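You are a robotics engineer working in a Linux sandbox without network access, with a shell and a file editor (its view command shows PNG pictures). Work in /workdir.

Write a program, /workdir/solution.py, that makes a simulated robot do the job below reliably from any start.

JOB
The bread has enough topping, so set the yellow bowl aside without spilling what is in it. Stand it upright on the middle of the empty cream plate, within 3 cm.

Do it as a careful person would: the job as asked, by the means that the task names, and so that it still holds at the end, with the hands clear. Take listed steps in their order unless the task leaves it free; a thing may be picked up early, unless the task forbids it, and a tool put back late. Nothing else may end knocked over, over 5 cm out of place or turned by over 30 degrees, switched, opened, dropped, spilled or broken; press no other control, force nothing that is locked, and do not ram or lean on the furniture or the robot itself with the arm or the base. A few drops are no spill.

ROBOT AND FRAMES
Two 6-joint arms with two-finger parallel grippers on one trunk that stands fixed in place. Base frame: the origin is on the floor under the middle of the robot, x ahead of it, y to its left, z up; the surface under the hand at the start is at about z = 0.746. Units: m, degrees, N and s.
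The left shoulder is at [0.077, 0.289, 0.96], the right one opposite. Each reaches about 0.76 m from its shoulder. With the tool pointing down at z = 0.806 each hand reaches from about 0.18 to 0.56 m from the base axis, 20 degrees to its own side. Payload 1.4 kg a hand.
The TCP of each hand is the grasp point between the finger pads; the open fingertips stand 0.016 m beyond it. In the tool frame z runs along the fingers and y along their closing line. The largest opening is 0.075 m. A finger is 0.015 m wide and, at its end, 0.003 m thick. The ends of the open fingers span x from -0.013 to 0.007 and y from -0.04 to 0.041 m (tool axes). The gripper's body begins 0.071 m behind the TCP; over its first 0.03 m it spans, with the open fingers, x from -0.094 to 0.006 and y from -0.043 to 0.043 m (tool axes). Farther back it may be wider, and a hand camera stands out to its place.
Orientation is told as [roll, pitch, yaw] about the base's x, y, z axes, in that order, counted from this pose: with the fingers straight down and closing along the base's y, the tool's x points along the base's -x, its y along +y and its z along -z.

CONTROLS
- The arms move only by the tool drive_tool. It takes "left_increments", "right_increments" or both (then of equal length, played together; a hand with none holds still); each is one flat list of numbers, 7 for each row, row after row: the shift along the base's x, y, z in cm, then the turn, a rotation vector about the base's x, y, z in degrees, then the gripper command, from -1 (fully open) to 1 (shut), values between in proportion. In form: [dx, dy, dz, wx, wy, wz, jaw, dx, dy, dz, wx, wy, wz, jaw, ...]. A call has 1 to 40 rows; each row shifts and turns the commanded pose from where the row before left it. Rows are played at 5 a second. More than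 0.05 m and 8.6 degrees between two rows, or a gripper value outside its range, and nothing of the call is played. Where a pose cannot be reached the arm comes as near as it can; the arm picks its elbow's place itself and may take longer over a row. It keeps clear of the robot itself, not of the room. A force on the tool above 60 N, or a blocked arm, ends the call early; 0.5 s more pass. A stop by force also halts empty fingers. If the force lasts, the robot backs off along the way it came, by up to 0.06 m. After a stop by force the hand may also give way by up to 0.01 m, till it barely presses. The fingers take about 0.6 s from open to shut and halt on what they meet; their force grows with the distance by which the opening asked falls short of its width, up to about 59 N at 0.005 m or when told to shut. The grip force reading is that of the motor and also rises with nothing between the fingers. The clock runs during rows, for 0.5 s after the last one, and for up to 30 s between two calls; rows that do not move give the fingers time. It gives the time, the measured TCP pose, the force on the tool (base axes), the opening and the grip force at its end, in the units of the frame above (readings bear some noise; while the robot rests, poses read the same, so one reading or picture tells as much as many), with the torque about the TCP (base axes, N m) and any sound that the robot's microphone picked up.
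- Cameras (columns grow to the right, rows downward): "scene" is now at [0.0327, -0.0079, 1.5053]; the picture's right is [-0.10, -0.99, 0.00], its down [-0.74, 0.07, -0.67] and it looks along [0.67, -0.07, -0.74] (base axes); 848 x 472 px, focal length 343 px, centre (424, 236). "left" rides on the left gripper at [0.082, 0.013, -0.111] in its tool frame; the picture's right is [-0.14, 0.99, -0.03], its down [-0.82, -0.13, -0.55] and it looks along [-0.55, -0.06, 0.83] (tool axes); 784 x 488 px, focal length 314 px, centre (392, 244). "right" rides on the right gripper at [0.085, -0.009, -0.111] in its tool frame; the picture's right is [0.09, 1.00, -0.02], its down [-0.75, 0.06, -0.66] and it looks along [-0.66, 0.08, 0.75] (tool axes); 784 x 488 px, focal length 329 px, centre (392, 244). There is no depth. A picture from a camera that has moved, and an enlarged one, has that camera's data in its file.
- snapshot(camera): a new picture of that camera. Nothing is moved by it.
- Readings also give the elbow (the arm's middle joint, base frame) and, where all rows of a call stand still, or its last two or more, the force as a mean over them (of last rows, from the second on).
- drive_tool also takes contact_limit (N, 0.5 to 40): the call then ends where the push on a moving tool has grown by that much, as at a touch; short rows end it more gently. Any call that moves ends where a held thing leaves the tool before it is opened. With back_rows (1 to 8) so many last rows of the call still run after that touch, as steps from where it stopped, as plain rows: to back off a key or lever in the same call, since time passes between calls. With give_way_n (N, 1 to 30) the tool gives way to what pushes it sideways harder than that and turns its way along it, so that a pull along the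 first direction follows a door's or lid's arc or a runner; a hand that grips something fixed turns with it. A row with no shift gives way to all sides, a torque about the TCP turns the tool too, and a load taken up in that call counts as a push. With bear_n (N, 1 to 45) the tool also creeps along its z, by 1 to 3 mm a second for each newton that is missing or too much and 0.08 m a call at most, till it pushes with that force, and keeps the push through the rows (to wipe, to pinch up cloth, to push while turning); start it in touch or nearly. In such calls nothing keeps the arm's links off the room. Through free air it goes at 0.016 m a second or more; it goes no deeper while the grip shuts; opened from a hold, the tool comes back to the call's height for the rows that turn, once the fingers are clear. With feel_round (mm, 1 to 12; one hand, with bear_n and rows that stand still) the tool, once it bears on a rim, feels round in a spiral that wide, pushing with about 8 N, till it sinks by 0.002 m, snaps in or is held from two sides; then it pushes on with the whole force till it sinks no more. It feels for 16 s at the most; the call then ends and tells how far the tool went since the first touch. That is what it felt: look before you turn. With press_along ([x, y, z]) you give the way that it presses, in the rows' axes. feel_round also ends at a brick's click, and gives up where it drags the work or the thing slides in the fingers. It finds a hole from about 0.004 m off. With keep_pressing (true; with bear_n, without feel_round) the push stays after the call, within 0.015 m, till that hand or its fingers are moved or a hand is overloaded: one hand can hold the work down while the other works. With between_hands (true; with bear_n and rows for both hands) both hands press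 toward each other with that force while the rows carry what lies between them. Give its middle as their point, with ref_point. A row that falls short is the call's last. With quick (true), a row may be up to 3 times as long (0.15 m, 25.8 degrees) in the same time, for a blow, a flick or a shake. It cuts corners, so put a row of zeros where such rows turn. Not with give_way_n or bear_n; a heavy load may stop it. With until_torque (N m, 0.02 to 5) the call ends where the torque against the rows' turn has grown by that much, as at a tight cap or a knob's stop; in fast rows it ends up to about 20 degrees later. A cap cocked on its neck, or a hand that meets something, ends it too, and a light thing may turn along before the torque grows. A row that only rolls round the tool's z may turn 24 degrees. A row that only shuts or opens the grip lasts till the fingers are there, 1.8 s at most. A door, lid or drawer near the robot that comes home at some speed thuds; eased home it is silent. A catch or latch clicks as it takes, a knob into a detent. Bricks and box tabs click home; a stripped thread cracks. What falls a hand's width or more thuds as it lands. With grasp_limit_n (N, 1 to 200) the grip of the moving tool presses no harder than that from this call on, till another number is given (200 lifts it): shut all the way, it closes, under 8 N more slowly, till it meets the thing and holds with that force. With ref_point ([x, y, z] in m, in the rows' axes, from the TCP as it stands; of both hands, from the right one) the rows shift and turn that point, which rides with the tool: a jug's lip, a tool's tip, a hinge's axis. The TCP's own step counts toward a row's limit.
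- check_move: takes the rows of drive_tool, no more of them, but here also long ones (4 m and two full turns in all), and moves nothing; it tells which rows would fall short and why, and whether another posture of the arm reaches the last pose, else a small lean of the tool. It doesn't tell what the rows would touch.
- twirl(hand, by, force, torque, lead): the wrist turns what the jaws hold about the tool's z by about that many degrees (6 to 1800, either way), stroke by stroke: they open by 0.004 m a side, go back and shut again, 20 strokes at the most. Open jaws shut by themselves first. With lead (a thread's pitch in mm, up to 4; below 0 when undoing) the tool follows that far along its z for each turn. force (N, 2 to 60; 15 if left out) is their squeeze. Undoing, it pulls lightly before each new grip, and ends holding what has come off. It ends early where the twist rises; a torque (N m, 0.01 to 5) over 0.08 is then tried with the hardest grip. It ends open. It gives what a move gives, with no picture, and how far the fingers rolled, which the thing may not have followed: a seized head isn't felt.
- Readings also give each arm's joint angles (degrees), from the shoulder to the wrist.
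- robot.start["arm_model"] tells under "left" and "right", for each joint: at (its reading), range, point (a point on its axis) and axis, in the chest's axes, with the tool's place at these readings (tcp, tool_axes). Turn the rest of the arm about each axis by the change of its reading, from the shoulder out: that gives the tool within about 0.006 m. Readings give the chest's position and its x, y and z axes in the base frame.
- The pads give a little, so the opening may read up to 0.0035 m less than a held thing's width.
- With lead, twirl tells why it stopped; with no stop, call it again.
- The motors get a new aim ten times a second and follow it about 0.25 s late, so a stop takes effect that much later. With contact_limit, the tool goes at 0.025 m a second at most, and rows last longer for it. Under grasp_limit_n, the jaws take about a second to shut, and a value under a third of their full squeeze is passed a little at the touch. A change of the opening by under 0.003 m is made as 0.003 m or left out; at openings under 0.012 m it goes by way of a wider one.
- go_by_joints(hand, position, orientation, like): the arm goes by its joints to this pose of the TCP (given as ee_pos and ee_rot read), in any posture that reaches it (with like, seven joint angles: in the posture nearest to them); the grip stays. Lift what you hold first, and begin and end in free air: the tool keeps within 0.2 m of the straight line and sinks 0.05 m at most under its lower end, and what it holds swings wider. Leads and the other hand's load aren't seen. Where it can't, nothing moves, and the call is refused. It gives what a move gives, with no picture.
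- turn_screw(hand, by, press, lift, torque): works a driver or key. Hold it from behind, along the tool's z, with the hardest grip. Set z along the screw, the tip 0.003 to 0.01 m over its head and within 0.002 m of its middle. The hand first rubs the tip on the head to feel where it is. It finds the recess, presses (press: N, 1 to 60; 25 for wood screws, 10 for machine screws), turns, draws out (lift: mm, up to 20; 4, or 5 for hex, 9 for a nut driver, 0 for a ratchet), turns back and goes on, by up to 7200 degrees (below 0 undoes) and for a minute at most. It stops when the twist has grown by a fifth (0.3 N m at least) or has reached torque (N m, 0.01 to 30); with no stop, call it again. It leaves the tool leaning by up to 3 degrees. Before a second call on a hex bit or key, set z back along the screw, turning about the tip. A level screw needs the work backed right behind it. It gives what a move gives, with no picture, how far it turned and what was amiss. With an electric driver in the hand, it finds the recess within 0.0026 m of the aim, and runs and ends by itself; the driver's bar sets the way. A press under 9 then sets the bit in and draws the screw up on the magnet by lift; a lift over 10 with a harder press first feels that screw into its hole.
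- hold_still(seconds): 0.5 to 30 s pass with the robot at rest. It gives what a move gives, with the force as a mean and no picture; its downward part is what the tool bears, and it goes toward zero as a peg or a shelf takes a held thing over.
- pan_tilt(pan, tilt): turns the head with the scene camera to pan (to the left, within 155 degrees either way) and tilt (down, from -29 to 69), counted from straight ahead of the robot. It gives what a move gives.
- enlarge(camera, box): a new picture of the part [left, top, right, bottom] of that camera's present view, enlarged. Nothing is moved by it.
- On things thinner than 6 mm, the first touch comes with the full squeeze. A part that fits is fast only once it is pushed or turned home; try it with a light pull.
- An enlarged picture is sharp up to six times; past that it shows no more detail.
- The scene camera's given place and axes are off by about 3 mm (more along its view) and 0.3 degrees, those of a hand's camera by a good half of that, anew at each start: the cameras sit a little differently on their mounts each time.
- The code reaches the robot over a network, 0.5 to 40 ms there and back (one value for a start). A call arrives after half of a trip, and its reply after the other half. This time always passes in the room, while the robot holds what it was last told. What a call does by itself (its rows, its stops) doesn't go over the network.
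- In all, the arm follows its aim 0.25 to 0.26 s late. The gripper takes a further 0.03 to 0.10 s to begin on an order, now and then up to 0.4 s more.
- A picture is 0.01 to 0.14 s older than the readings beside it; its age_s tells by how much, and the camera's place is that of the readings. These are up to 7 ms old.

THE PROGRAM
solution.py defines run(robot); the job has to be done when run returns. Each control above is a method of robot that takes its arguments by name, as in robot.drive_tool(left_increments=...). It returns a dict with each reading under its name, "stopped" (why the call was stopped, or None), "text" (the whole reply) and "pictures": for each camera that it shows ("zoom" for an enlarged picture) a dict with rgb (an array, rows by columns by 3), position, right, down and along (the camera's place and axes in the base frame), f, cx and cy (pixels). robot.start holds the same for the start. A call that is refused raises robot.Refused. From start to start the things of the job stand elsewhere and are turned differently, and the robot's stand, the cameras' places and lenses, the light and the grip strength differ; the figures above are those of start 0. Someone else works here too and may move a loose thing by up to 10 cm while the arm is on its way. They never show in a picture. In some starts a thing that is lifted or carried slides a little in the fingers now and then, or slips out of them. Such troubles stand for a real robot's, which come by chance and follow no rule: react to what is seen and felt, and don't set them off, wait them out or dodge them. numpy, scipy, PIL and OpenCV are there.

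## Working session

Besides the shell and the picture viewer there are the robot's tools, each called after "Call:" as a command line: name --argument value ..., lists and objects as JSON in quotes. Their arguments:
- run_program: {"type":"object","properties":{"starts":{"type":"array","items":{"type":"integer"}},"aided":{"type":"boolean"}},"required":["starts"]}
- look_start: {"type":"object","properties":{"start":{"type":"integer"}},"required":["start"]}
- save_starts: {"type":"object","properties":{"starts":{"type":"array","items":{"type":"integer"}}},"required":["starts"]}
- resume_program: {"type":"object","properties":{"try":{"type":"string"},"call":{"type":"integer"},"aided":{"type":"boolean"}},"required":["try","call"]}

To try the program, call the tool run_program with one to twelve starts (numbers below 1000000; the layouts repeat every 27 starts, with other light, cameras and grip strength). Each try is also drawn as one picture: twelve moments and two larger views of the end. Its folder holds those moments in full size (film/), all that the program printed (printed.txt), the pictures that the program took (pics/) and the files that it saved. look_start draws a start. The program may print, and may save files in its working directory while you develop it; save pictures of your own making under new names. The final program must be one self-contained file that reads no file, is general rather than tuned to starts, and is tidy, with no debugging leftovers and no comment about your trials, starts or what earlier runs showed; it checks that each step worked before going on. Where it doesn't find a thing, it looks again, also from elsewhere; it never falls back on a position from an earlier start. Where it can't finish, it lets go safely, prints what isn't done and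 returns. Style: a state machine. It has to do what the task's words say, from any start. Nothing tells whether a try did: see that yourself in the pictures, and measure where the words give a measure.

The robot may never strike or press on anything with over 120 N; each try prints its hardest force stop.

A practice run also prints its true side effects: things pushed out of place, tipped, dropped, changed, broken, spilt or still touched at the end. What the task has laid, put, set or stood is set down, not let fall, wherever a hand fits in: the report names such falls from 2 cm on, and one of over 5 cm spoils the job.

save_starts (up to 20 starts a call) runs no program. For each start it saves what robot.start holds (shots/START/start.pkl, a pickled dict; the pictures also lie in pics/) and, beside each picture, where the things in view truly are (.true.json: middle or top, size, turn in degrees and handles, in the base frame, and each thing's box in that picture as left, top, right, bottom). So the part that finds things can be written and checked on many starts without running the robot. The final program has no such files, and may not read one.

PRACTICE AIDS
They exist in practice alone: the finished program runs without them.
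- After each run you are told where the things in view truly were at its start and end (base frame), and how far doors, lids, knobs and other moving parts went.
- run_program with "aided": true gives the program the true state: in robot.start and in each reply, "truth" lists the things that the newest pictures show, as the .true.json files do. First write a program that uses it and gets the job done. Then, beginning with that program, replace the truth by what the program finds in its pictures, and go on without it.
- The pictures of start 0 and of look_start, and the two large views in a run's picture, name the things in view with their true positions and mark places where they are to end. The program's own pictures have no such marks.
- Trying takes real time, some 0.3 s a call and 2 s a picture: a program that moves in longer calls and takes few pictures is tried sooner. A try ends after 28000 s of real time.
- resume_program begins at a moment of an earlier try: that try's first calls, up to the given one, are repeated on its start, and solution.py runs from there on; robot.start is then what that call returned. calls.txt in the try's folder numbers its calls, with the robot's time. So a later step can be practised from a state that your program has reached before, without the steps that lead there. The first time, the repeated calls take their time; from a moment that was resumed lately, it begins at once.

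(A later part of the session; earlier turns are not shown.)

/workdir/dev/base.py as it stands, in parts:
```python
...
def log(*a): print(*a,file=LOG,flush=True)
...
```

View /tmp/m.png

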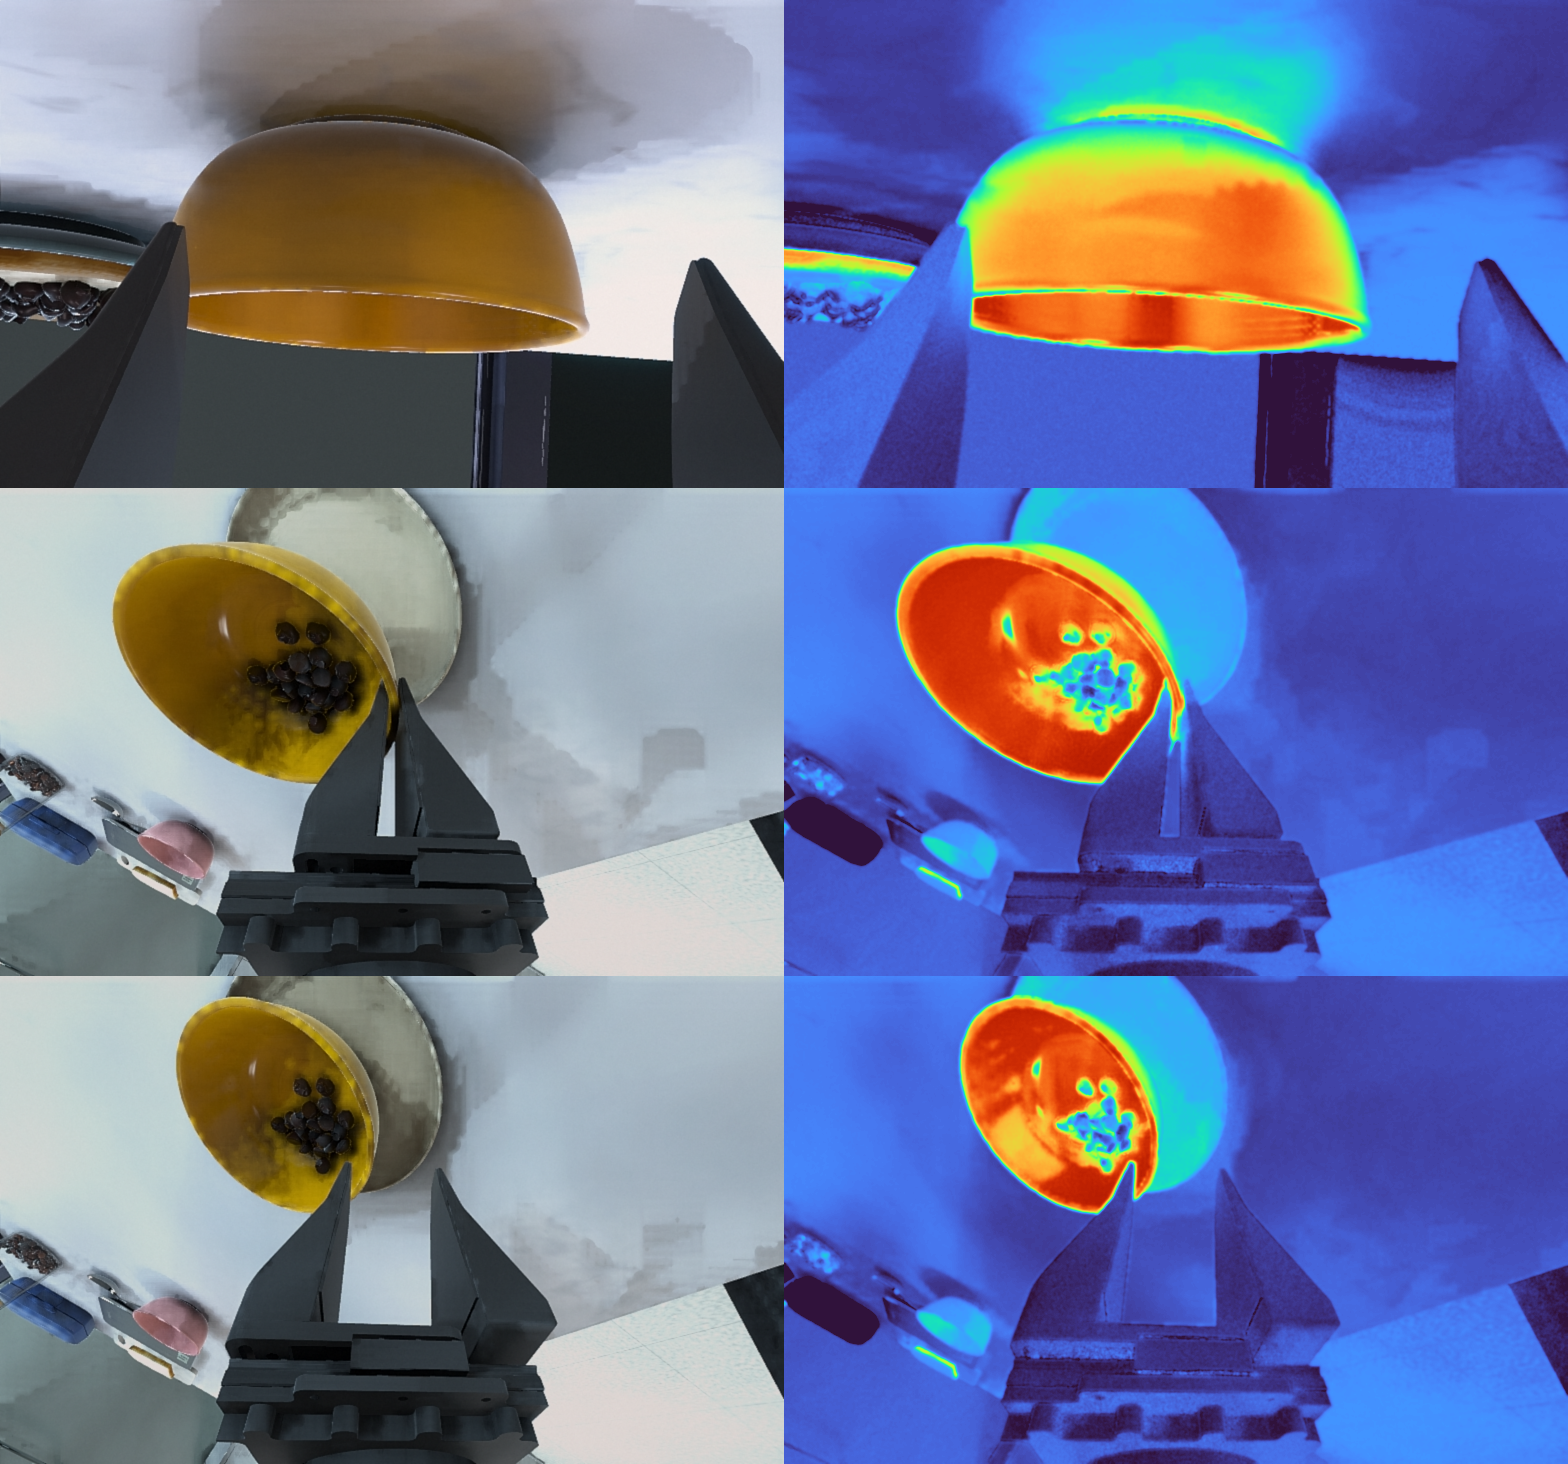

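```bash
cd /workdir; cat > dev/prof2.py <<'EOF'
import pickle,numpy as np,cv2
from scipy.optimize import least_squares
from scipy.interpolate import PchipInterpolator as PI
from scipy.ndimage import map_coordinates as mc
np.set_printoptions(precision=4,suppress=True,linewidth=200)
d=pickle.load(open('data/grasp0.pkl','rb'));c=d['side']['pictures']['zoom']
sil=np.array([(585,312),(582,280),(575,245),(562,212),(545,185),(520,161),(490,145),(450,131),(400,122),(360,120),(310,123),(265,130),(235,143),(210,163),(190,190),(178,216)],float)
rim=np.array([(589,327),(560,307),(500,298),(430,292),(360,290),(290,290),(220,292),(200,331),(260,340),(330,348),(400,351),(470,352),(530,348),(570,341)],float)
g=cv2.GaussianBlur(c['rgb'].astype(np.float32),(0,0),0.8)
n=sil-(380,310);n/=np.linalg.norm(n,axis=1)[:,None]
t=np.arange(-3,3.01,.25);P=sil[:,None]+t[None,:,None]*n[:,None]
v=np.stack([mc(g[...,k],[P[...,1],P[...,0]],order=3) for k in range(3)],-1)
k=np.linalg.norm(np.gradient(v,axis=1),axis=2).argmax(1);print(t[k]);sil=sil+t[k][:,None]*n
def rays(p): return c['along']+((p[:,:1]-c['cx'])*c['right']+(p[:,1:]-c['cy'])*c['down'])/c['f']
D=np.array([0.004,0.012,0.02,0.028,0.035,0.041,0.046]);dd=np.linspace(D[0],D[-1],80)
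def rad(p,C,a,dep):
    r=rays(p);o=C[None]-dep[:,None]*a
    s=((o-c['position'])@a)[None]/(r@a)[:,None]
    return np.linalg.norm(c['position']+s[...,None]*r[:,None]-o[None],axis=2)
def proj(X):
    q=X-c['position'];z=q@c['along'];return np.c_[c['cx']+c['f']*(q@c['right'])/z,c['cy']+c['f']*(q@c['down'])/z]
def f(x):
    C=x[:3];a=np.r_[x[3:5],1];a/=np.linalg.norm(a)
    u=np.cross(a,[1,0,0]);u/=np.linalg.norm(u);w=np.cross(a,u);th=np.linspace(0,2*np.pi,400)
    ring=np.cos(th)[:,None]*u+np.sin(th)[:,None]*w
    hull=cv2.convexHull(proj(C-0.0008*a+0.0595*ring).astype(np.float32))
    e1=[cv2.pointPolygonTest(hull,tuple(p),True) for p in rim]
    rr=PI(D,x[5:])(dd)
    hull=cv2.convexHull(proj((C-dd[:,None,None]*a+rr[:,None,None]*ring).reshape(-1,3)).astype(np.float32))
    e2=[cv2.pointPolygonTest(hull,tuple(p),True) for p in sil]
    return np.r_[e1,e2,np.diff(x[5:],2)*30]
x0=np.r_[0.645,-0.184,0.796,0.01,0.01,0.0585,0.057,0.055,0.052,0.048,0.042,0.033]
r=least_squares(f,x0,diff_step=None,jac=lambda x:np.array([(f(x+e)-f(x-e))/2e-4 for e in np.eye(len(x))*1e-4]).T)
print(r.x,r.fun.round(1));print(np.degrees(np.arctan(-np.diff(r.x[5:])/np.diff(D))))
EOF
python3 dev/prof2.py
```

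```text
[-0.5  -2.5  -3.   -2.75 -2.   -0.25  0.5  -0.75 -1.   -0.25  0.75  0.   -0.5   1.    2.    1.75]
[ 0.6378 -0.189   0.7962  0.0005  0.0152  0.0581  0.0567  0.0549  0.0522  0.0487  0.0443  0.0353] [ 1.1 -4.2 -1.8 -0.4  1.5  2.3  1.2  1.9  1.8 -0.1 -0.3 -1.7 -1.6 -1.2  0.  -0.  -0.4 -0.   0.8  0.6 -0.2  0.6  0.7  0.3 -0.4 -2.   0.1  0.  -1.   0.8 -0.  -0.  -0.  -0.  -0.1]
[ 9.5845 12.5244 18.7173 26.9797 36.1605 60.9052]
```

```bash
cd /workdir; cat > dev/p1_vision.py <<'EOF'
"""Stand the yellow bowl upright on the middle of the empty cream plate.

The head camera finds both dishes. One hand pinches the bowl's wall at the rim, guided by its
own camera, carries it low and level, and lowers it until it rests. Where no single hand reaches
both places, the bowl is set down half way and the other hand takes over.
Lengths are in metres; angles are in degrees unless they are joint vectors.
"""
from dataclasses import dataclass

import cv2
import numpy as np
from scipy.optimize import least_squares
from scipy.spatial.transform import Rotation

UP = np.array([0.0, 0.0, 1.0])

# The dishes as stacks of rings: (depth under the rim, radius).
BOWL_RINGS = np.array([(0.001, 0.060), (0.012, 0.057), (0.020, 0.055), (0.028, 0.0525),
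                       (0.035, 0.049), (0.041, 0.0445), (0.046, 0.0355)])
PLATE_RINGS = np.array([(0.001, 0.075), (0.004, 0.074)])
BOWL_RADIUS, BOWL_HEIGHT, BOWL_FOOT = 0.060, 0.050, 0.033
PLATE_RADIUS, PLATE_HEIGHT, PLATE_FLOOR = 0.075, 0.019, 0.010
NOMINAL_TABLE = 0.75  # only seeds the search; the height is measured


def unit(v):
    return v / np.linalg.norm(v)


def flat(v):
    return np.array([v[0], v[1], 0.0])


def apart(a, b):
    """Horizontal distance."""
    return float(np.hypot(a[0] - b[0], a[1] - b[1]))


def turn(rotation_vector):
    return Rotation.from_rotvec(rotation_vector, degrees=True).as_matrix()


def turn_between(start, end):
    return Rotation.from_matrix(end @ start.T).as_rotvec(degrees=True)


def swing_onto(a, b):
    """The shortest turn that takes unit vector a to b, as a rotation vector."""
    cross = np.cross(a, b)
    sine = np.linalg.norm(cross)
    return cross / max(sine, 1e-9) * np.degrees(np.arctan2(sine, a @ b))


def capped(v, limit):
    return v * min(1.0, limit / max(np.linalg.norm(v), 1e-9))


# ---------------------------------------------------------------- seeing

@dataclass
class Dish:
    rim: np.ndarray   # middle of the rim
    axis: np.ndarray  # from the foot to the rim
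    seen: float = 0.0  # share of the outline that the picture confirms

    @property
    def tilt(self):
        return float(np.linalg.norm(swing_onto(self.axis, UP)))


class View:
    """A picture with its camera."""

    def __init__(self, picture):
        self.origin = np.array(picture["position"], float)
        self.axes = np.array([picture["right"], picture["down"], picture["along"]], float)
        self.focal = picture["f"]
        self.centre = np.array([picture["cx"], picture["cy"]]) - 0.5
        self.rgb = cv2.GaussianBlur(np.asarray(picture["rgb"], np.float32), (0, 0), 0.8)
        self.size = np.array(self.rgb.shape[1::-1])
        warm = self.rgb[..., :2].mean(axis=2)
        self.yellowness = (warm - self.rgb[..., 2]) / (warm + 12)
        self.log_rgb = np.log(self.rgb + 12)

    def project(self, points):
        local = (points - self.origin) @ self.axes.T
        return self.centre + self.focal * local[..., :2] / np.maximum(local[..., 2:], 0.01)

    def ray(self, pixel):
        return unit(np.append((pixel - self.centre) / self.focal, 1.0) @ self.axes)

    def on_level(self, pixel, z):
        ray = self.ray(pixel)
        return self.origin + ray * (z - self.origin[2]) / min(ray[2], -0.05)

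    def scale(self, point):
        """Pixels per metre at a point."""
        return self.focal / max((point - self.origin) @ self.axes[2], 0.03)

    def shows(self, pixels):
        return np.all((pixels > 1) & (pixels < self.size - 2), axis=-1)

    @staticmethod
    def sample(layer, pixels):
        pixels = np.clip(pixels, -10, 10000).astype(np.float32)
        return cv2.remap(layer, pixels[..., 0], pixels[..., 1], cv2.INTER_LINEAR,
                         borderMode=cv2.BORDER_REPLICATE)


def circle(count):
    angles = np.linspace(0, 2 * np.pi, count, endpoint=False)
    return np.column_stack([np.cos(angles), np.sin(angles)])


RING = circle(180)
NORMALS = circle(90)


def outline(view, rings, dish):
    """For each of NORMALS, the pixel at which the dish's outline faces that way."""
    across = unit(np.cross(dish.axis, [1.0, 0.0, 0.0]))
    spokes = RING @ np.array([across, np.cross(dish.axis, across)])
    points = dish.rim - rings[:, :1, None] * dish.axis + rings[:, 1:, None] * spokes
    pixels = view.project(points.reshape(-1, 3))
    return pixels[(pixels @ NORMALS.T).argmax(axis=0)]


def fit_dish(view, rings, dish, edges, valid, prior, height_doubt, tilt_doubt, tolerance):
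    """Move the dish until its outline meets the edge pixels; the prior steadies height and tilt."""
    def build(x):
        return Dish(x[:3] / 1000, unit(prior.axis + flat(x[3:]) / 57.3))

    def misses(x):
        return ((outline(view, rings, build(x)) - edges) * NORMALS).sum(axis=1)[valid] / tolerance

    def residuals(x):
        miss = misses(x)
        return np.concatenate([np.sign(miss) * np.sqrt(np.log1p(miss ** 2)), x[3:] / tilt_doubt,
                               [(x[2] / 1000 - prior.rim[2]) / height_doubt]])

    lean = (dish.axis * prior.axis[2] / dish.axis[2] - prior.axis)[:2] * 57.3
    x = least_squares(residuals, np.append(dish.rim * 1000, lean), max_nfev=15, ftol=1e-3).x
    found = build(x)
    found.seen = float((np.abs(misses(x)) < 1.5).sum() / len(NORMALS))
    return found


def trace_dish(view, rings, dish, edge_strength, reaches, height_doubt, tilt_doubt):
    """Alternately seek edges across the outline, within ever shorter reaches, and fit to them."""
    prior = dish
    for reach in reaches:
        scale = view.scale(dish.rim)
        half = max(reach * scale, 2.5)
        offsets = np.arange(-half, half, 0.5)
        lines = outline(view, rings, dish)[:, None] + offsets[:, None] * NORMALS[:, None]
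        inner, outer = lines - 1.5 * NORMALS[:, None], lines + 1.5 * NORMALS[:, None]
        strength = edge_strength(view, inner, outer) * view.shows(outer) * view.shows(inner)
        valid = strength.max(axis=1) > 1
        if valid.sum() < 12:
            return Dish(dish.rim, dish.axis)
        edges = lines[np.arange(len(lines)), strength.argmax(axis=1)]
        tolerance = max(0.8, 0.2 * reach * scale)
        dish = fit_dish(view, rings, dish, edges, valid, prior, height_doubt, tilt_doubt, tolerance)
    return dish


def bowl_edge(view, inner, outer):
    """Over 1 where yellow ends."""
    inside = view.sample(view.yellowness, inner)
    return (inside - view.sample(view.yellowness, outer)) * (inside > 0.15) / 0.10


def plate_edge(view, inner, outer):
    """Over 1 at a sharp edge that is not the bowl's."""
    step = view.sample(view.log_rgb, inner) - view.sample(view.log_rgb, outer)
    yellow = np.maximum(view.sample(view.yellowness, inner), view.sample(view.yellowness, outer))
    return np.abs(step).max(axis=-1) * (yellow < 0.42) / 0.09


def filled(view, rings, dish):
    mask = np.zeros(view.yellowness.shape, np.uint8)
    corners = np.clip(outline(view, rings, dish), -5000, 5000)
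    return cv2.fillConvexPoly(mask, corners.round().astype(np.int32), 1) > 0


def find_bowl(view, expected, within, height_doubt=0.03, tilt_doubt=15.0):
    """The yellow patch that best fits the bowl's shape within some distance of where expected."""
    mask = (view.yellowness > 0.5).astype(np.uint8)
    count, labels, stats, middles = cv2.connectedComponentsWithStats(mask)
    best = None
    for label in 1 + np.argsort(-stats[1:count, cv2.CC_STAT_AREA])[:4]:
        dish = Dish(view.on_level(middles[label], expected.rim[2]), expected.axis)
        radius = BOWL_RADIUS * view.scale(dish.rim)
        if (apart(dish.rim, expected.rim) > within + BOWL_RADIUS
                or stats[label, cv2.CC_STAT_AREA] < max(0.5 * radius ** 2, 60)):
            continue
        hull = cv2.convexHull(cv2.findNonZero((labels == label).astype(np.uint8)))[:, 0]
        edges = hull[(hull @ NORMALS.T).argmax(axis=0)]
        for tolerance in (0.3 * radius, 0.05 * radius):
            dish = fit_dish(view, BOWL_RINGS, dish, edges, view.shows(edges), expected,
                            height_doubt, tilt_doubt / 2, tolerance)
        dish = trace_dish(view, BOWL_RINGS, dish, bowl_edge, (0.012, 0.006, 0.003),
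                          height_doubt, tilt_doubt)
        inside = mask[filled(view, BOWL_RINGS, dish)]
        if (dish.seen > 0.45 and inside.mean() > 0.35 and apart(dish.rim, expected.rim) < within
                and (best is None or dish.seen > best.seen)):
            best = dish
    return best


def level_grid(middle, half, step):
    ticks = np.arange(-half, half + step / 2, step)
    x, y = np.meshgrid(ticks, ticks, indexing="ij")
    return middle + np.stack([x, y, np.zeros_like(x)], axis=-1)


def ring_candidates(view, middle, within, count, step=0.0025):
    """Middles of plate-sized rings of edges, on the level of `middle`, as seen from above."""
    grid = level_grid(middle, within + PLATE_RADIUS + 0.01, step)
    pixels = view.project(grid)
    top = cv2.GaussianBlur(view.sample(view.log_rgb, pixels).mean(axis=2), (0, 0), 0.7)
    usable = view.shows(pixels) & (view.sample(view.yellowness, pixels) < 0.42)
    usable = cv2.erode(usable.astype(np.uint8), np.ones((5, 5), np.uint8))
    gx, gy = np.gradient(top)
    size = np.hypot(gx, gy) + 1e-6
    edges = usable * np.minimum(size / 0.04, 1) * ((gx + 1j * gy) / size) ** 2
    spokes = level_grid(np.zeros(3), PLATE_RADIUS + 0.01, step) @ np.array([1, 1j, 0])
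    band = np.exp(-0.5 * ((np.abs(spokes) - PLATE_RADIUS) / 0.003) ** 2)
    ring = band / band.sum() * np.exp(2j * np.angle(spokes))
    score = sum(cv2.filter2D(part(edges).astype(np.float32), -1, part(ring).astype(np.float32))
                for part in (np.real, np.imag))
    score[np.linalg.norm(grid - middle, axis=2) > within] = 0
    peaks = (score == cv2.dilate(score, np.ones((13, 13), np.uint8))) & (score > 0.08)
    return grid[peaks][np.argsort(-score[peaks])[:count]]


def looks_cream(view, plate):
    """Share of the plate's floor, where the bowl doesn't hide it, that is pale and not blue."""
    def colours(radii):
        spokes = np.column_stack([RING, np.zeros(len(RING))])
        pixels = view.project(plate.rim + radii[:, None, None] * spokes)
        yellowness = view.sample(view.yellowness, pixels)
        free = view.shows(pixels) & (yellowness < 0.42)
        return view.sample(view.rgb, pixels).mean(axis=-1)[free], yellowness[free]

    light, warmth = colours(PLATE_RADIUS * np.sqrt(np.linspace(0.02, 0.75, 12)))
    table_light, table_warmth = colours(PLATE_RADIUS * np.linspace(1.3, 1.9, 5))
    if min(len(light), len(table_light)) < 50:
        return 0.0
    return float(np.mean((light > 0.5 * np.percentile(table_light, 70))
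                         & (warmth > np.median(table_warmth) - 0.03)))


def find_plate(view, expected, within, least_seen, least_cream, height_doubt, tilt_doubt):
    """The best plate-sized ring with a bare cream floor within some distance of where expected."""
    best = None
    for middle in ring_candidates(view, expected.rim, within, 5):
        plate = trace_dish(view, PLATE_RINGS, Dish(middle, expected.axis), plate_edge,
                           (0.010, 0.006, 0.004), height_doubt, tilt_doubt)
        if (plate.seen > least_seen and looks_cream(view, plate) > least_cream
                and (best is None or plate.seen > best.seen)):
            best = plate
    return best
EOF
cat > dev/t_vis.py <<'EOF'
import sys,pickle,time;sys.path.insert(0,'dev')
from p1_vision import *
np.set_printoptions(precision=1,suppress=True,linewidth=200)
def top(r,n):
    t=[t for t in r['truth'] if t['name']==n][0];return np.r_[t['centre'][:2],t['foot_top_z'][1]]
def sh(d,t): return 'None' if d is None else f'{(d.rim-t)*1000} s{d.seen:.2f} t{d.tilt:.1f}'
for s in range(13):
    d=pickle.load(open(f'data/look{s}.pkl','rb'));t0=time.process_time()
    v=View(d['scene']['pictures']['scene']);B=top(d['scene'],'yellow bowl');P=top(d['scene'],'plate')
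    b=find_bowl(v,Dish(np.array([.55,0,.8]),UP),0.55,0.01,2)
    p=find_plate(v,Dish(np.array([.55,0,.769]),UP),0.55,0.6,0.9,0.003,1)
    b2=find_bowl(View(d['yellow bowl']['pictures']['zoom']),b,0.05,0.03,2)
    vz=View(d['plate']['pictures']['zoom'])
    p2=find_plate(vz,p,0.03,0.6,0.9,0.03,1)
    print(s,sh(b,B),sh(b2,B),'|',sh(p,P),sh(p2,P),round(looks_cream(v,p),2),round(looks_cream(vz,p2),2),round(time.process_time()-t0,1))
d=pickle.load(open('data/grasp0.pkl','rb'))
for k in ('pre','in','shut','lift','over','down','open','out'):
    r=d[k+'_h'];v=View(r['pictures']['right'])
    t=[t for t in r['truth'] if t['name']=='yellow bowl'][0];B=np.array(t['centre'])+0.025*UP
    b=find_bowl(v,Dish(B,UP),0.1)
    P=np.array([.603,.014,.765]);p=find_plate(v,Dish(P,UP),0.12,0.2,0.3,0.005,3)
    print(k,sh(b,B),swing_onto(UP,b.axis),t['tilt'],sh(p,P),p and looks_cream(v,p))
EOF
python3 dev/t_vis.py
```

```text
0 [ 17.7  -5.4 -18.3] s1.00 t2.2 [-7.3  2.1 11.6] s0.96 t0.9 | [1.5 0.4 1.6] s0.94 t0.4 [-1.   0.7  3.2] s0.98 t0.3 1.0 1.0 0.3
1 [  7.9  -4.6 -11.7] s0.97 t1.5 [ 3.3 -3.7  3.8] s0.60 t4.1 | [2.6 0.4 0.3] s0.98 t0.4 [-0.7 -1.6  3.9] s1.00 t0.4 1.0 1.0 0.2
2 [ 11.8  -9.9 -24.9] s1.00 t2.0 [-8.5 -1.1  8.3] s0.97 t0.3 | [-7.9 -6.8  6.1] s0.90 t1.2 [-2.6 -3.4 -3.5] s0.99 t0.4 1.0 1.0 0.2
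3 [ 19.9  -7.3 -24.9] s1.00 t0.5 [ 20.4  -8.1 -13.6] s0.61 t7.1 | [ 1.6  0.2 -0.8] s0.96 t0.6 [-0.4 -1.2  0.1] s0.97 t0.2 1.0 1.0 0.2
4 [ 17.   -7.8 -25. ] s1.00 t0.6 [10.2 -6.7 -4.6] s0.62 t6.1 | [ 4.6  0.5 -2.1] s0.92 t0.8 [ 2.4 -0.2 -1.5] s0.96 t0.2 1.0 1.0 0.2
5 [ 14.1  -4.8 -17.3] s0.98 t1.4 [15.9 -4.1 -6.5] s0.63 t6.2 | [ 3.6  1.1 -0.3] s0.98 t0.9 [-1.  -1.   5.3] s1.00 t0.5 1.0 1.0 0.3
6 [  5.3  -7.9 -11. ] s1.00 t0.7 [-8.9 -0.  11. ] s0.91 t0.9 | [-1.2 -2.5  0.1] s0.87 t0.7 [-4.9 -3.1  3. ] s1.00 t0.3 1.0 1.0 0.2Traceback (most recent call last):
  File "/workdir/dev/t_vis.py", line 15, in <module>
    print(s,sh(b,B),sh(b2,B),'|',sh(p,P),sh(p2,P),round(looks_cream(v,p),2),round(looks_cream(vz,p2),2),round(time.process_time()-t0,1))
                                                                                  ~~~~~~~~~~~^^^^^^^
  File "/workdir/dev/p1_vision.py", line 246, in looks_cream
    light, warmth = colours(PLATE_RADIUS * np.sqrt(np.linspace(0.02, 0.75, 12)))
                    ~~~~~~~^^^^^^^^^^^^^^^^^^^^^^^^^^^^^^^^^^^^^^^^^^^^^^^^^^^^^
  File "/workdir/dev/p1_vision.py", line 241, in colours
    pixels = view.project(plate.rim + radii[:, None, None] * spokes)
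                          ^^^^^^^^^
AttributeError: 'NoneType' object has no attribute 'rim'
```

```bash
cd /workdir; cat > dev/t_prof.py <<'EOF'
import sys,pickle,time;sys.path.insert(0,'dev')
from p1_vision import *
np.set_printoptions(precision=2,suppress=True,linewidth=220)
def top(r,n):
    t=[t for t in r['truth'] if t['name']==n][0];return np.r_[t['centre'][:2],t['foot_top_z'][1]]
for s in range(13):
    d=pickle.load(open(f'data/look{s}.pkl','rb'))
    v=View(d['scene']['pictures']['scene']);P=top(d['scene'],'plate')
    sp=np.c_[RING,np.zeros(len(RING))]
    o=[]
    for rr in (np.sqrt(np.linspace(0.02,0.75,12)),np.linspace(1.3,1.9,5)):
        px=v.project(P+0.075*rr[:,None,None]*sp)
        o+=[np.percentile(v.sample(v.yellowness,px),[5,50,95]),np.percentile(v.sample(v.rgb,px).mean(-1),[5,50,95]).round()]
    print(s,*o,[ (c[:2].round(2).tolist(),round(trace_dish(v,PLATE_RINGS,Dish(c,UP),plate_edge,(.01,.006,.004),.003,1).seen,2),round(looks_cream(v,Dish(c,UP)),2)) for c in ring_candidates(v,np.array([.55,0,.769]),0.55,4)])
EOF
python3 dev/t_prof.py
```

```text
0 [-0.02 -0.02  0.02] [187. 230. 233.] [-0.15 -0.1  -0.01] [168. 234. 251.] [([0.6, 0.01], 0.94, 1.0), ([0.8, -0.32], 0.79, 0.36), ([0.57, 0.02], 0.57, 0.93), ([0.82, -0.17], 0.51, 0.44)]
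1 [-0.06 -0.05 -0.  ] [158. 209. 216.] [-0.2  -0.19 -0.13] [149. 181. 193.] [([0.52, 0.19], 0.61, 0.98), ([0.55, 0.19], 0.98, 1.0), ([0.73, -0.03], 0.61, 0.42), ([0.76, -0.19], 0.76, 0.36)]
2 [-0.06 -0.05 -0.02] [147. 201. 208.] [-0.22 -0.21 -0.17] [142. 206. 218.] [([0.71, -0.24], 0.82, 0.41), ([0.56, 0.19], 0.9, 1.0), ([0.53, 0.19], 0.62, 0.91), ([0.73, -0.09], 0.6, 0.56)]
3 [-0.07 -0.06 -0.04] [167. 221. 227.] [-0.16 -0.14 -0.12] [155. 204. 213.] [([0.62, 0.2], 0.96, 1.0), ([0.6, 0.2], 0.64, 0.95), ([0.84, -0.13], 0.61, 0.45), ([0.83, 0.02], 0.73, 0.57)]
4 [-0.07 -0.06 -0.03] [191. 244. 247.] [-0.12 -0.09 -0.05] [195. 241. 247.] [([0.63, 0.15], 0.92, 1.0), ([0.76, -0.19], 0.77, 0.31), ([0.6, 0.15], 0.67, 0.93), ([0.73, -0.03], 0.63, 0.28)]
5 [0.02 0.03 0.07] [169. 202. 213.] [-0.06 -0.05 -0.03] [159. 185. 190.] [([0.51, 0.23], 0.59, 0.98), ([0.53, 0.23], 0.98, 1.0), ([0.74, -0.02], 0.63, 0.48), ([0.77, -0.02], 0.67, 0.58)]
6 [-0.02 -0.01  0.05] [173. 237. 242.] [-0.09 -0.07 -0.05] [128. 188. 200.] [([0.57, 0.02], 0.59, 0.91), ([0.59, 0.02], 0.87, 1.0), ([0.78, -0.27], 0.66, 0.38), ([0.77, -0.12], 0.59, 0.34)]
7 [-0.04 -0.02  0.01] [190. 250. 253.] [-0.15 -0.1  -0.05] [150. 200. 208.] [([0.61, 0.09], 0.74, 0.95), ([0.63, 0.09], 0.89, 1.0), ([0.74, -0.26], 0.71, 0.45), ([0.72, -0.1], 0.61, 0.37)]
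8 [-0.04 -0.03  0.05] [178. 248. 251.] [-0.22 -0.12 -0.07] [201. 235. 244.] [([0.56, 0.16], 0.98, 1.0), ([0.53, 0.16], 0.59, 0.98), ([0.78, -0.16], 0.71, 0.41), ([0.76, 0.0], 0.36, 0.35)]
9 [-0.06 -0.05  0.03] [161. 215. 224.] [-0.16 -0.12 -0.07] [166. 223. 232.] [([0.51, 0.2], 0.96, 1.0), ([0.48, 0.2], 0.61, 0.97), ([0.77, -0.15], 0.81, 0.33), ([0.75, 0.01], 0.67, 0.4)]
10 [-0.02 -0.01  0.04] [152. 194. 201.] [-0.1  -0.09 -0.08] [136. 187. 198.] [([0.64, 0.2], 0.64, 0.89), ([0.67, 0.2], 0.8, 1.0), ([0.77, -0.21], 0.74, 0.35), ([0.78, -0.06], 0.66, 0.5)]
11 [-0.06 -0.05 -0.02] [146. 186. 191.] [-0.23 -0.17 -0.11] [179. 206. 215.] [([0.54, 0.14], 0.92, 1.0), ([0.75, -0.21], 0.74, 0.34), ([0.51, 0.13], 0.68, 0.93), ([0.75, -0.06], 0.64, 0.32)]
12 [-0.03 -0.02  0.04] [163. 208. 215.] [-0.23 -0.13 -0.09] [199. 223. 229.] [([0.54, 0.16], 0.98, 1.0), ([0.52, 0.16], 0.5, 0.97), ([0.72, -0.28], 0.8, 0.35), ([0.74, -0.12], 0.76, 0.38)]
```

```bash
cd /workdir; python3 - <<'EOF'
import re
s=open('dev/p1_vision.py').read()
s=s.replace('''    """Over 1 where yellow ends."""
    inside = view.sample(view.yellowness, inner)
    return (inside - view.sample(view.yellowness, outer)) * (inside > 0.15) / 0.10
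''','''    """Over 1 at a sharp edge where yellow ends."""
    step = view.sample(view.log_rgb, inner) - view.sample(view.log_rgb, outer)
    inside = view.sample(view.yellowness, 1.5 * inner - 0.5 * outer)
    outside = view.sample(view.yellowness, 1.2 * outer - 0.2 * inner)
    ending = np.clip((inside - outside) / 0.08, 0, 1) * np.clip((0.45 - outside) / 0.2, 0, 1)
    return np.abs(step).max(axis=-1) * ending / 0.10
''')
open('dev/p1_vision.py','w').write(s)
s=open('dev/t_vis.py').read()
s=s.replace("round(looks_cream(vz,p2),2)","p2 and round(looks_cream(vz,p2),2)").replace("vz,p,0.03","vz,p,0.05")
s=s.replace("d=pickle.load(open('data/grasp0","""    if p2 is None:
        for c in ring_candidates(vz,p.rim,0.05,5):
            q=trace_dish(vz,PLATE_RINGS,Dish(c,UP),plate_edge,(.01,.006,.004),.03,1);print('   ',(c-P)*1000,sh(q,P),looks_cream(vz,q))
d=pickle.load(open('data/grasp0""")
open('dev/t_vis.py','w').write(s)
EOF
python3 dev/t_vis.py
```

```text
0 [ 38.4 -11.4 -40.7] s0.98 t1.2 [-9.5  2.7 12.2] s0.98 t1.3 | [1.5 0.4 1.6] s0.94 t0.4 [-1.   0.7  3.2] s0.98 t0.3 1.0 1.0 0.2
1 [ 26.9 -11.4 -39.2] s0.89 t1.8 [-4.5 -0.3 10.4] s0.97 t0.4 | [2.6 0.4 0.3] s0.98 t0.4 [-0.7 -1.6  3.9] s1.00 t0.4 1.0 1.0 0.2
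2 [ 28.  -18.2 -47.7] s0.99 t0.5 [-7.3 -1.7  5.7] s0.97 t0.6 | [-7.9 -6.8  6.1] s0.90 t1.2 [-2.6 -3.4 -3.5] s0.99 t0.4 1.0 1.0 0.2
3 [ 37.6 -11.7 -45.7] s0.88 t1.6 [-6.1 -0.5  9.2] s0.98 t0.4 | [ 1.6  0.2 -0.8] s0.96 t0.6 [-0.4 -1.2  0.1] s0.97 t0.2 1.0 1.0 0.2
4 [ 32.1 -12.7 -41.8] s0.96 t2.2 [-4.7  0.1  9.9] s0.98 t0.3 | [ 4.6  0.5 -2.1] s0.92 t0.8 [ 2.4 -0.2 -1.5] s0.96 t0.2 1.0 1.0 0.2
5 [ 29.9  -8.4 -39.3] s0.78 t0.6 [-2.6  0.5  8.5] s0.98 t1.0 | [ 3.6  1.1 -0.3] s0.98 t0.9 [-1.  -1.   5.3] s1.00 t0.5 1.0 1.0 0.2
6 [ 14.  -13.1 -27.2] s0.94 t2.4 [-8.7 -0.2  8.9] s0.99 t0.6 | [-1.2 -2.5  0.1] s0.87 t0.7 [-4.9 -3.1  3. ] s1.00 t0.3 1.0 1.0 0.2
7 [ 21.5 -12.2 -31.6] s0.77 t0.9 [-8.3  4.5  9.9] s0.98 t0.3 | [-0.1  2.8 -0.4] s0.89 t0.5 None 1.0 None 0.2
    [-22.6   5.3  -0.4] [-21.6   1.7  -2.6] s0.32 t2.4 0.9143518518518519
8 [ 25.    3.6 -34.1] s0.87 t0.5 [-8.7  6.2 10.7] s0.98 t0.5 | [ 1.7  8.3 -2.6] s0.98 t0.2 [-4.1  6.2  4.4] s0.97 t0.6 1.0 1.0 0.2
9 [ 29.7 -11.9 -45.9] s0.96 t0.3 [-11.6  -0.6   8.5] s0.97 t0.4 | [-4.4 -1.3 -0.6] s0.96 t0.1 [-4.9 -2.  -1.2] s0.99 t0.2 1.0 1.0 0.2
10 [ 37.4   0.3 -47.4] s0.88 t0.9 [ 2.6  5.9 -1.7] s0.99 t0.7 | [ 3.2  3.9 -1.4] s0.80 t0.6 [ 7.7  5.9 -8.8] s0.99 t0.4 1.0 1.0 0.2
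11 [ 31.1  -0.9 -45.2] s0.96 t0.8 [-1.2  7.1  1.6] s0.96 t0.5 | [ 8.7  7.7 -8.6] s0.92 t0.4 [ 4.6  6.5 -4.9] s0.94 t0.3 1.0 0.97 0.2
12 [ 26.2 -10.  -35. ] s0.99 t1.6 [-0.5  5.4  1.7] s0.97 t0.4 | [ 8.9  3.8 -8.1] s0.98 t0.2 [ 5.2  2.9 -4.2] s1.00 t0.7 1.0 1.0 0.2
pre [-3.  -5.7  2.1] s0.79 t1.6 [-1.5 -0.7  0. ] 0 [  3.7 -29.8  18.7] s0.54 t4.1 0.6574074074074074
in [-2.8 -6.3  3. ] s0.88 t1.5 [-1.1 -1.   0. ] 0 [  26.9 -101.6   -0.2] s0.29 t4.4 0.35618043350908024
shut [-6.4 -4.2  3.5] s0.77 t9.7 [-5.4 -8.1  0. ] 9 [-62.7  36.4  13.1] s0.42 t5.8 0.5643518518518519
lift [-4.9 -4.8  4.6] s0.77 t8.6 [-5.9 -6.2  0. ] 8 [ 19.   26.4 -13. ] s0.46 t4.7 0.8583333333333333
over [-4.9 -4.3  4.5] s0.79 t10.0 [-1.9 -9.8  0. ] 9 [-13.4  -2.5  -0.3] s0.31 t6.4 0.7177541729893778
down [-5.9 -4.3  4.2] s0.80 t12.0 [ -0.6 -12.    0. ] 11 [-0.3 -6.5 -0.6] s0.41 t8.5 0.4515859766277129
open [-0.9 -4.3  4.8] s0.83 t1.0 [-0.2 -0.9  0. ] 0 [ -2.3   2.7 -11.7] s0.41 t5.9 0.34961075725406937
out [-1.2 -6.8  5.6] s0.89 t1.2 [-0.1 -1.2  0. ] 0 [-5.3 -4.8  2.5] s0.40 t2.9 0.44412050534499514
```

```bash
cd /workdir; python3 - <<'EOF'
s=open('dev/p1_vision.py').read()
s=s.replace('''[(0.001, 0.060), (0.012, 0.057), (0.020, 0.055), (0.028, 0.0525),
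                       (0.035, 0.049), (0.041, 0.0445), (0.046, 0.0355)]''','''[(0.001, 0.0605), (0.012, 0.0575), (0.020, 0.0555), (0.028, 0.053),
                       (0.035, 0.0495), (0.041, 0.0445), (0.046, 0.0355)]''')
s=s.replace('''        self.log_rgb = np.log(self.rgb + 12)
''','''        self.log_rgb = np.log(self.rgb + 12)
        self.free = np.zeros(self.yellowness.shape, np.uint8)
        self.free[2:-2, 2:-2] = 1
''')
s=s.replace('''    def shows(self, pixels):
        return np.all((pixels > 1) & (pixels < self.size - 2), axis=-1)
''','''    def hide(self, pixels, margin):
        """Disregard the convex patch round these pixels from now on."""
        hull = cv2.convexHull(np.clip(pixels, -5000, 5000).round().astype(np.int32))
        cv2.fillConvexPoly(self.free, hull, 0)
        cv2.polylines(self.free, [hull], True, 0, 2 * margin)

    def shows(self, pixels):
        index = np.clip(pixels, 0, self.size - 1).round().astype(int)
        return self.free[index[..., 1], index[..., 0]] > 0
''')
a=s.index('def plate_edge');b=s.index('def filled')
s=s[:a]+'''def plate_edge(view, inner, outer):
    """Over 1 at a sharp edge that is lighter or warmer on its inside."""
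    return (view.sample(view.log_rgb, inner) - view.sample(view.log_rgb, outer)) @ CREAM / 0.035


'''+s[b:]
s=s.replace('''NORMALS = circle(90)
''','''NORMALS = circle(90)
CREAM = np.array([1.0, 0.0, -0.6], np.float32)  # weights of log red, green and blue
''')
a=s.index('def ring_candidates')
s=s[:a]+'''def ring_candidates(view, middle, within, count, step=0.002):
    """Middles of plate-sized rings of edges on the level of `middle`, the likeliest first."""
    grid = level_grid(middle, within + PLATE_RADIUS + 0.01, step)
    pixels = view.project(grid)
    top = cv2.GaussianBlur(view.sample(view.log_rgb, pixels) @ CREAM, (0, 0), 0.7)
    usable = cv2.erode(view.shows(pixels).astype(np.uint8), np.ones((3, 3), np.uint8))
    slopes = np.gradient(top)
    weight = usable / np.maximum(np.hypot(*slopes), 0.03)
    spokes = level_grid(np.zeros(3), PLATE_RADIUS + 0.009, step)
    length = np.linalg.norm(spokes, axis=2) + 1e-9
    band = np.exp(-0.5 * ((length - PLATE_RADIUS) / 0.002) ** 2)
    inward = -spokes * (band / band.sum() / length)[..., None]
    score = sum(cv2.filter2D((slope * weight).astype(np.float32), -1, inward[..., k])
                for k, slope in enumerate(slopes))
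    score[np.linalg.norm(grid - middle, axis=2) > within] = 0
    peaks = (score == cv2.dilate(score, np.ones((9, 9), np.uint8))) & (score > 0.04)
    return grid[peaks][np.argsort(-score[peaks])[:count]]


def bare_share(view, plate):
    """Share of the plate's visible floor that is pale and no bluer than the table round it."""
    def colours(radii):
        spokes = np.column_stack([RING, np.zeros(len(RING))])
        pixels = view.project(plate.rim + PLATE_RADIUS * radii[:, None, None] * spokes)
        free = view.shows(pixels)
        return view.sample(view.rgb, pixels).mean(axis=-1)[free], view.sample(view.yellowness, pixels)[free]

    light, warmth = colours(np.sqrt(np.linspace(0.02, 0.75, 12)))
    table_light, table_warmth = colours(np.linspace(1.3, 1.9, 5))
    if min(len(light), len(table_light)) < 50:
        return 0.0
    return float(np.mean((light > 0.5 * np.percentile(table_light, 70))
                         & (warmth > np.median(table_warmth) - 0.03)))


def plate_rims(view, expected, within, height_doubt, tilt_doubt):
    """Plate-sized rims near where expected, with edges along most of what shows; the best first."""
    found = []
    for middle in ring_candidates(view, expected.rim, within, 6):
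        plate = trace_dish(view, PLATE_RINGS, Dish(middle, UP), plate_edge,
                           (0.008, 0.005, 0.003), height_doubt, tilt_doubt)
        showing = view.shows(outline(view, PLATE_RINGS, plate)).mean()
        plate.showing = showing
        if plate.seen > max(0.15, 0.5 * showing):
            found.append(plate)
    return sorted(found, key=lambda plate: -plate.seen)
'''
open('dev/p1_vision.py','w').write(s)
EOF
cat > dev/t_vis.py <<'EOF'
import sys,pickle,time;sys.path.insert(0,'dev')
from p1_vision import *
np.set_printoptions(precision=0,suppress=True,linewidth=200)
def top(r,n):
    t=[t for t in r['truth'] if t['name']==n][0];return np.r_[t['centre'][:2],t['foot_top_z'][1]]
def sh(d,t): return 'None' if d is None else f'{((d.rim-t)*1000).round().astype(int).tolist()} s{d.seen:.2f}'
for s in range(13):
    d=pickle.load(open(f'data/look{s}.pkl','rb'));t0=time.process_time()
    v=View(d['scene']['pictures']['scene']);B=top(d['scene'],'yellow bowl');P=top(d['scene'],'plate')
    b=find_bowl(v,Dish(np.array([.55,0,.8]),UP),0.55,0.002,1)
    b2=find_bowl(View(d['yellow bowl']['pictures']['zoom']),b,0.05,0.03,10)
    ps=plate_rims(v,Dish(np.array([.55,0,.769]),UP),0.55,0.003,1)
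    vz=View(d['plate']['pictures']['zoom'])
    p2=plate_rims(vz,ps[0],0.05,0.03,1)
    print(s,sh(b,B),sh(b2,B),round(b2.tilt,1),'|',*[sh(p,P)+f' b{bare_share(v,p):.2f}' for p in ps[:3]],'|',*[sh(p,P) for p in p2[:2]],round(time.process_time()-t0,1))
EOF
python3 dev/t_vis.py
```

```text
0 [8, -4, -4] s0.70 [-4, 1, 6] s0.97 1.7 | [2, 1, -3] s0.76 b1.00 | [-3, 1, 7] s0.98 [0, 0, 4] s0.94 0.3
1 [5, -3, -8] s0.67 [-1, -2, 4] s0.97 0.7 | [2, 0, -1] s0.99 b1.00 | [-2, -2, 6] s1.00 0.3
2 [-5, 0, 3] s0.62 [-3, -4, 0] s0.97 0.8 | [-8, -4, 0] s0.89 b1.00 | [-4, -4, 0] s1.00 0.2
3 [7, -6, -8] s0.62 [-2, -2, 3] s0.98 0.6 | [2, 2, -7] s0.92 b1.00 | [-2, -2, 3] s0.97 0.3
4 [7, -3, -7] s0.63 [-1, -1, 4] s0.96 0.6 | [5, 3, -9] s0.90 b1.00 | [-1, -1, 4] s0.94 [1, -1, 3] s0.86 0.3
5 [8, -3, -10] s0.72 [1, -1, 3] s0.98 1.0 | [2, 0, 0] s0.99 b1.00 | [-1, -1, 5] s1.00 0.3
6 [-1, -5, -4] s0.72 [-5, -2, 4] s0.99 0.5 | [-4, -4, 1] s0.99 b1.00 | [-5, -3, 4] s1.00 0.3
7 [0, -1, -4] s0.78 [-4, 2, 4] s0.98 0.3 | [-2, 2, -2] s0.97 b1.00 | [-6, 2, 6] s1.00 [-1, 2, 1] s0.94 0.3
8 [5, 4, -9] s0.72 [-4, 6, 5] s0.98 0.5 | [0, 8, -3] s0.99 b1.00 | [-5, 6, 7] s1.00 [-5, 6, 6] s1.00 0.3
9 [2, -6, -9] s0.59 [-7, -2, 3] s0.97 0.4 | [-3, -1, -8] s0.91 b1.00 | [-7, -3, 2] s0.98 [-7, -3, 2] s0.97 0.3
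10 [3, 2, -3] s0.56 [7, 5, -8] s0.99 0.9 | [3, 4, -4] s0.73 b1.00 | [6, 5, -7] s1.00 [14, 7, -13] s0.68 0.3
11 [11, 6, -16] s0.72 [3, 6, -4] s0.97 0.7 | [9, 8, -14] s0.97 b1.00 | [3, 6, -2] s0.94 0.3
12 [16, -4, -19] s0.94 [4, 3, -4] s0.98 0.6 | [10, 6, -14] s1.00 b1.00 | [4, 2, -2] s1.00 0.2
```

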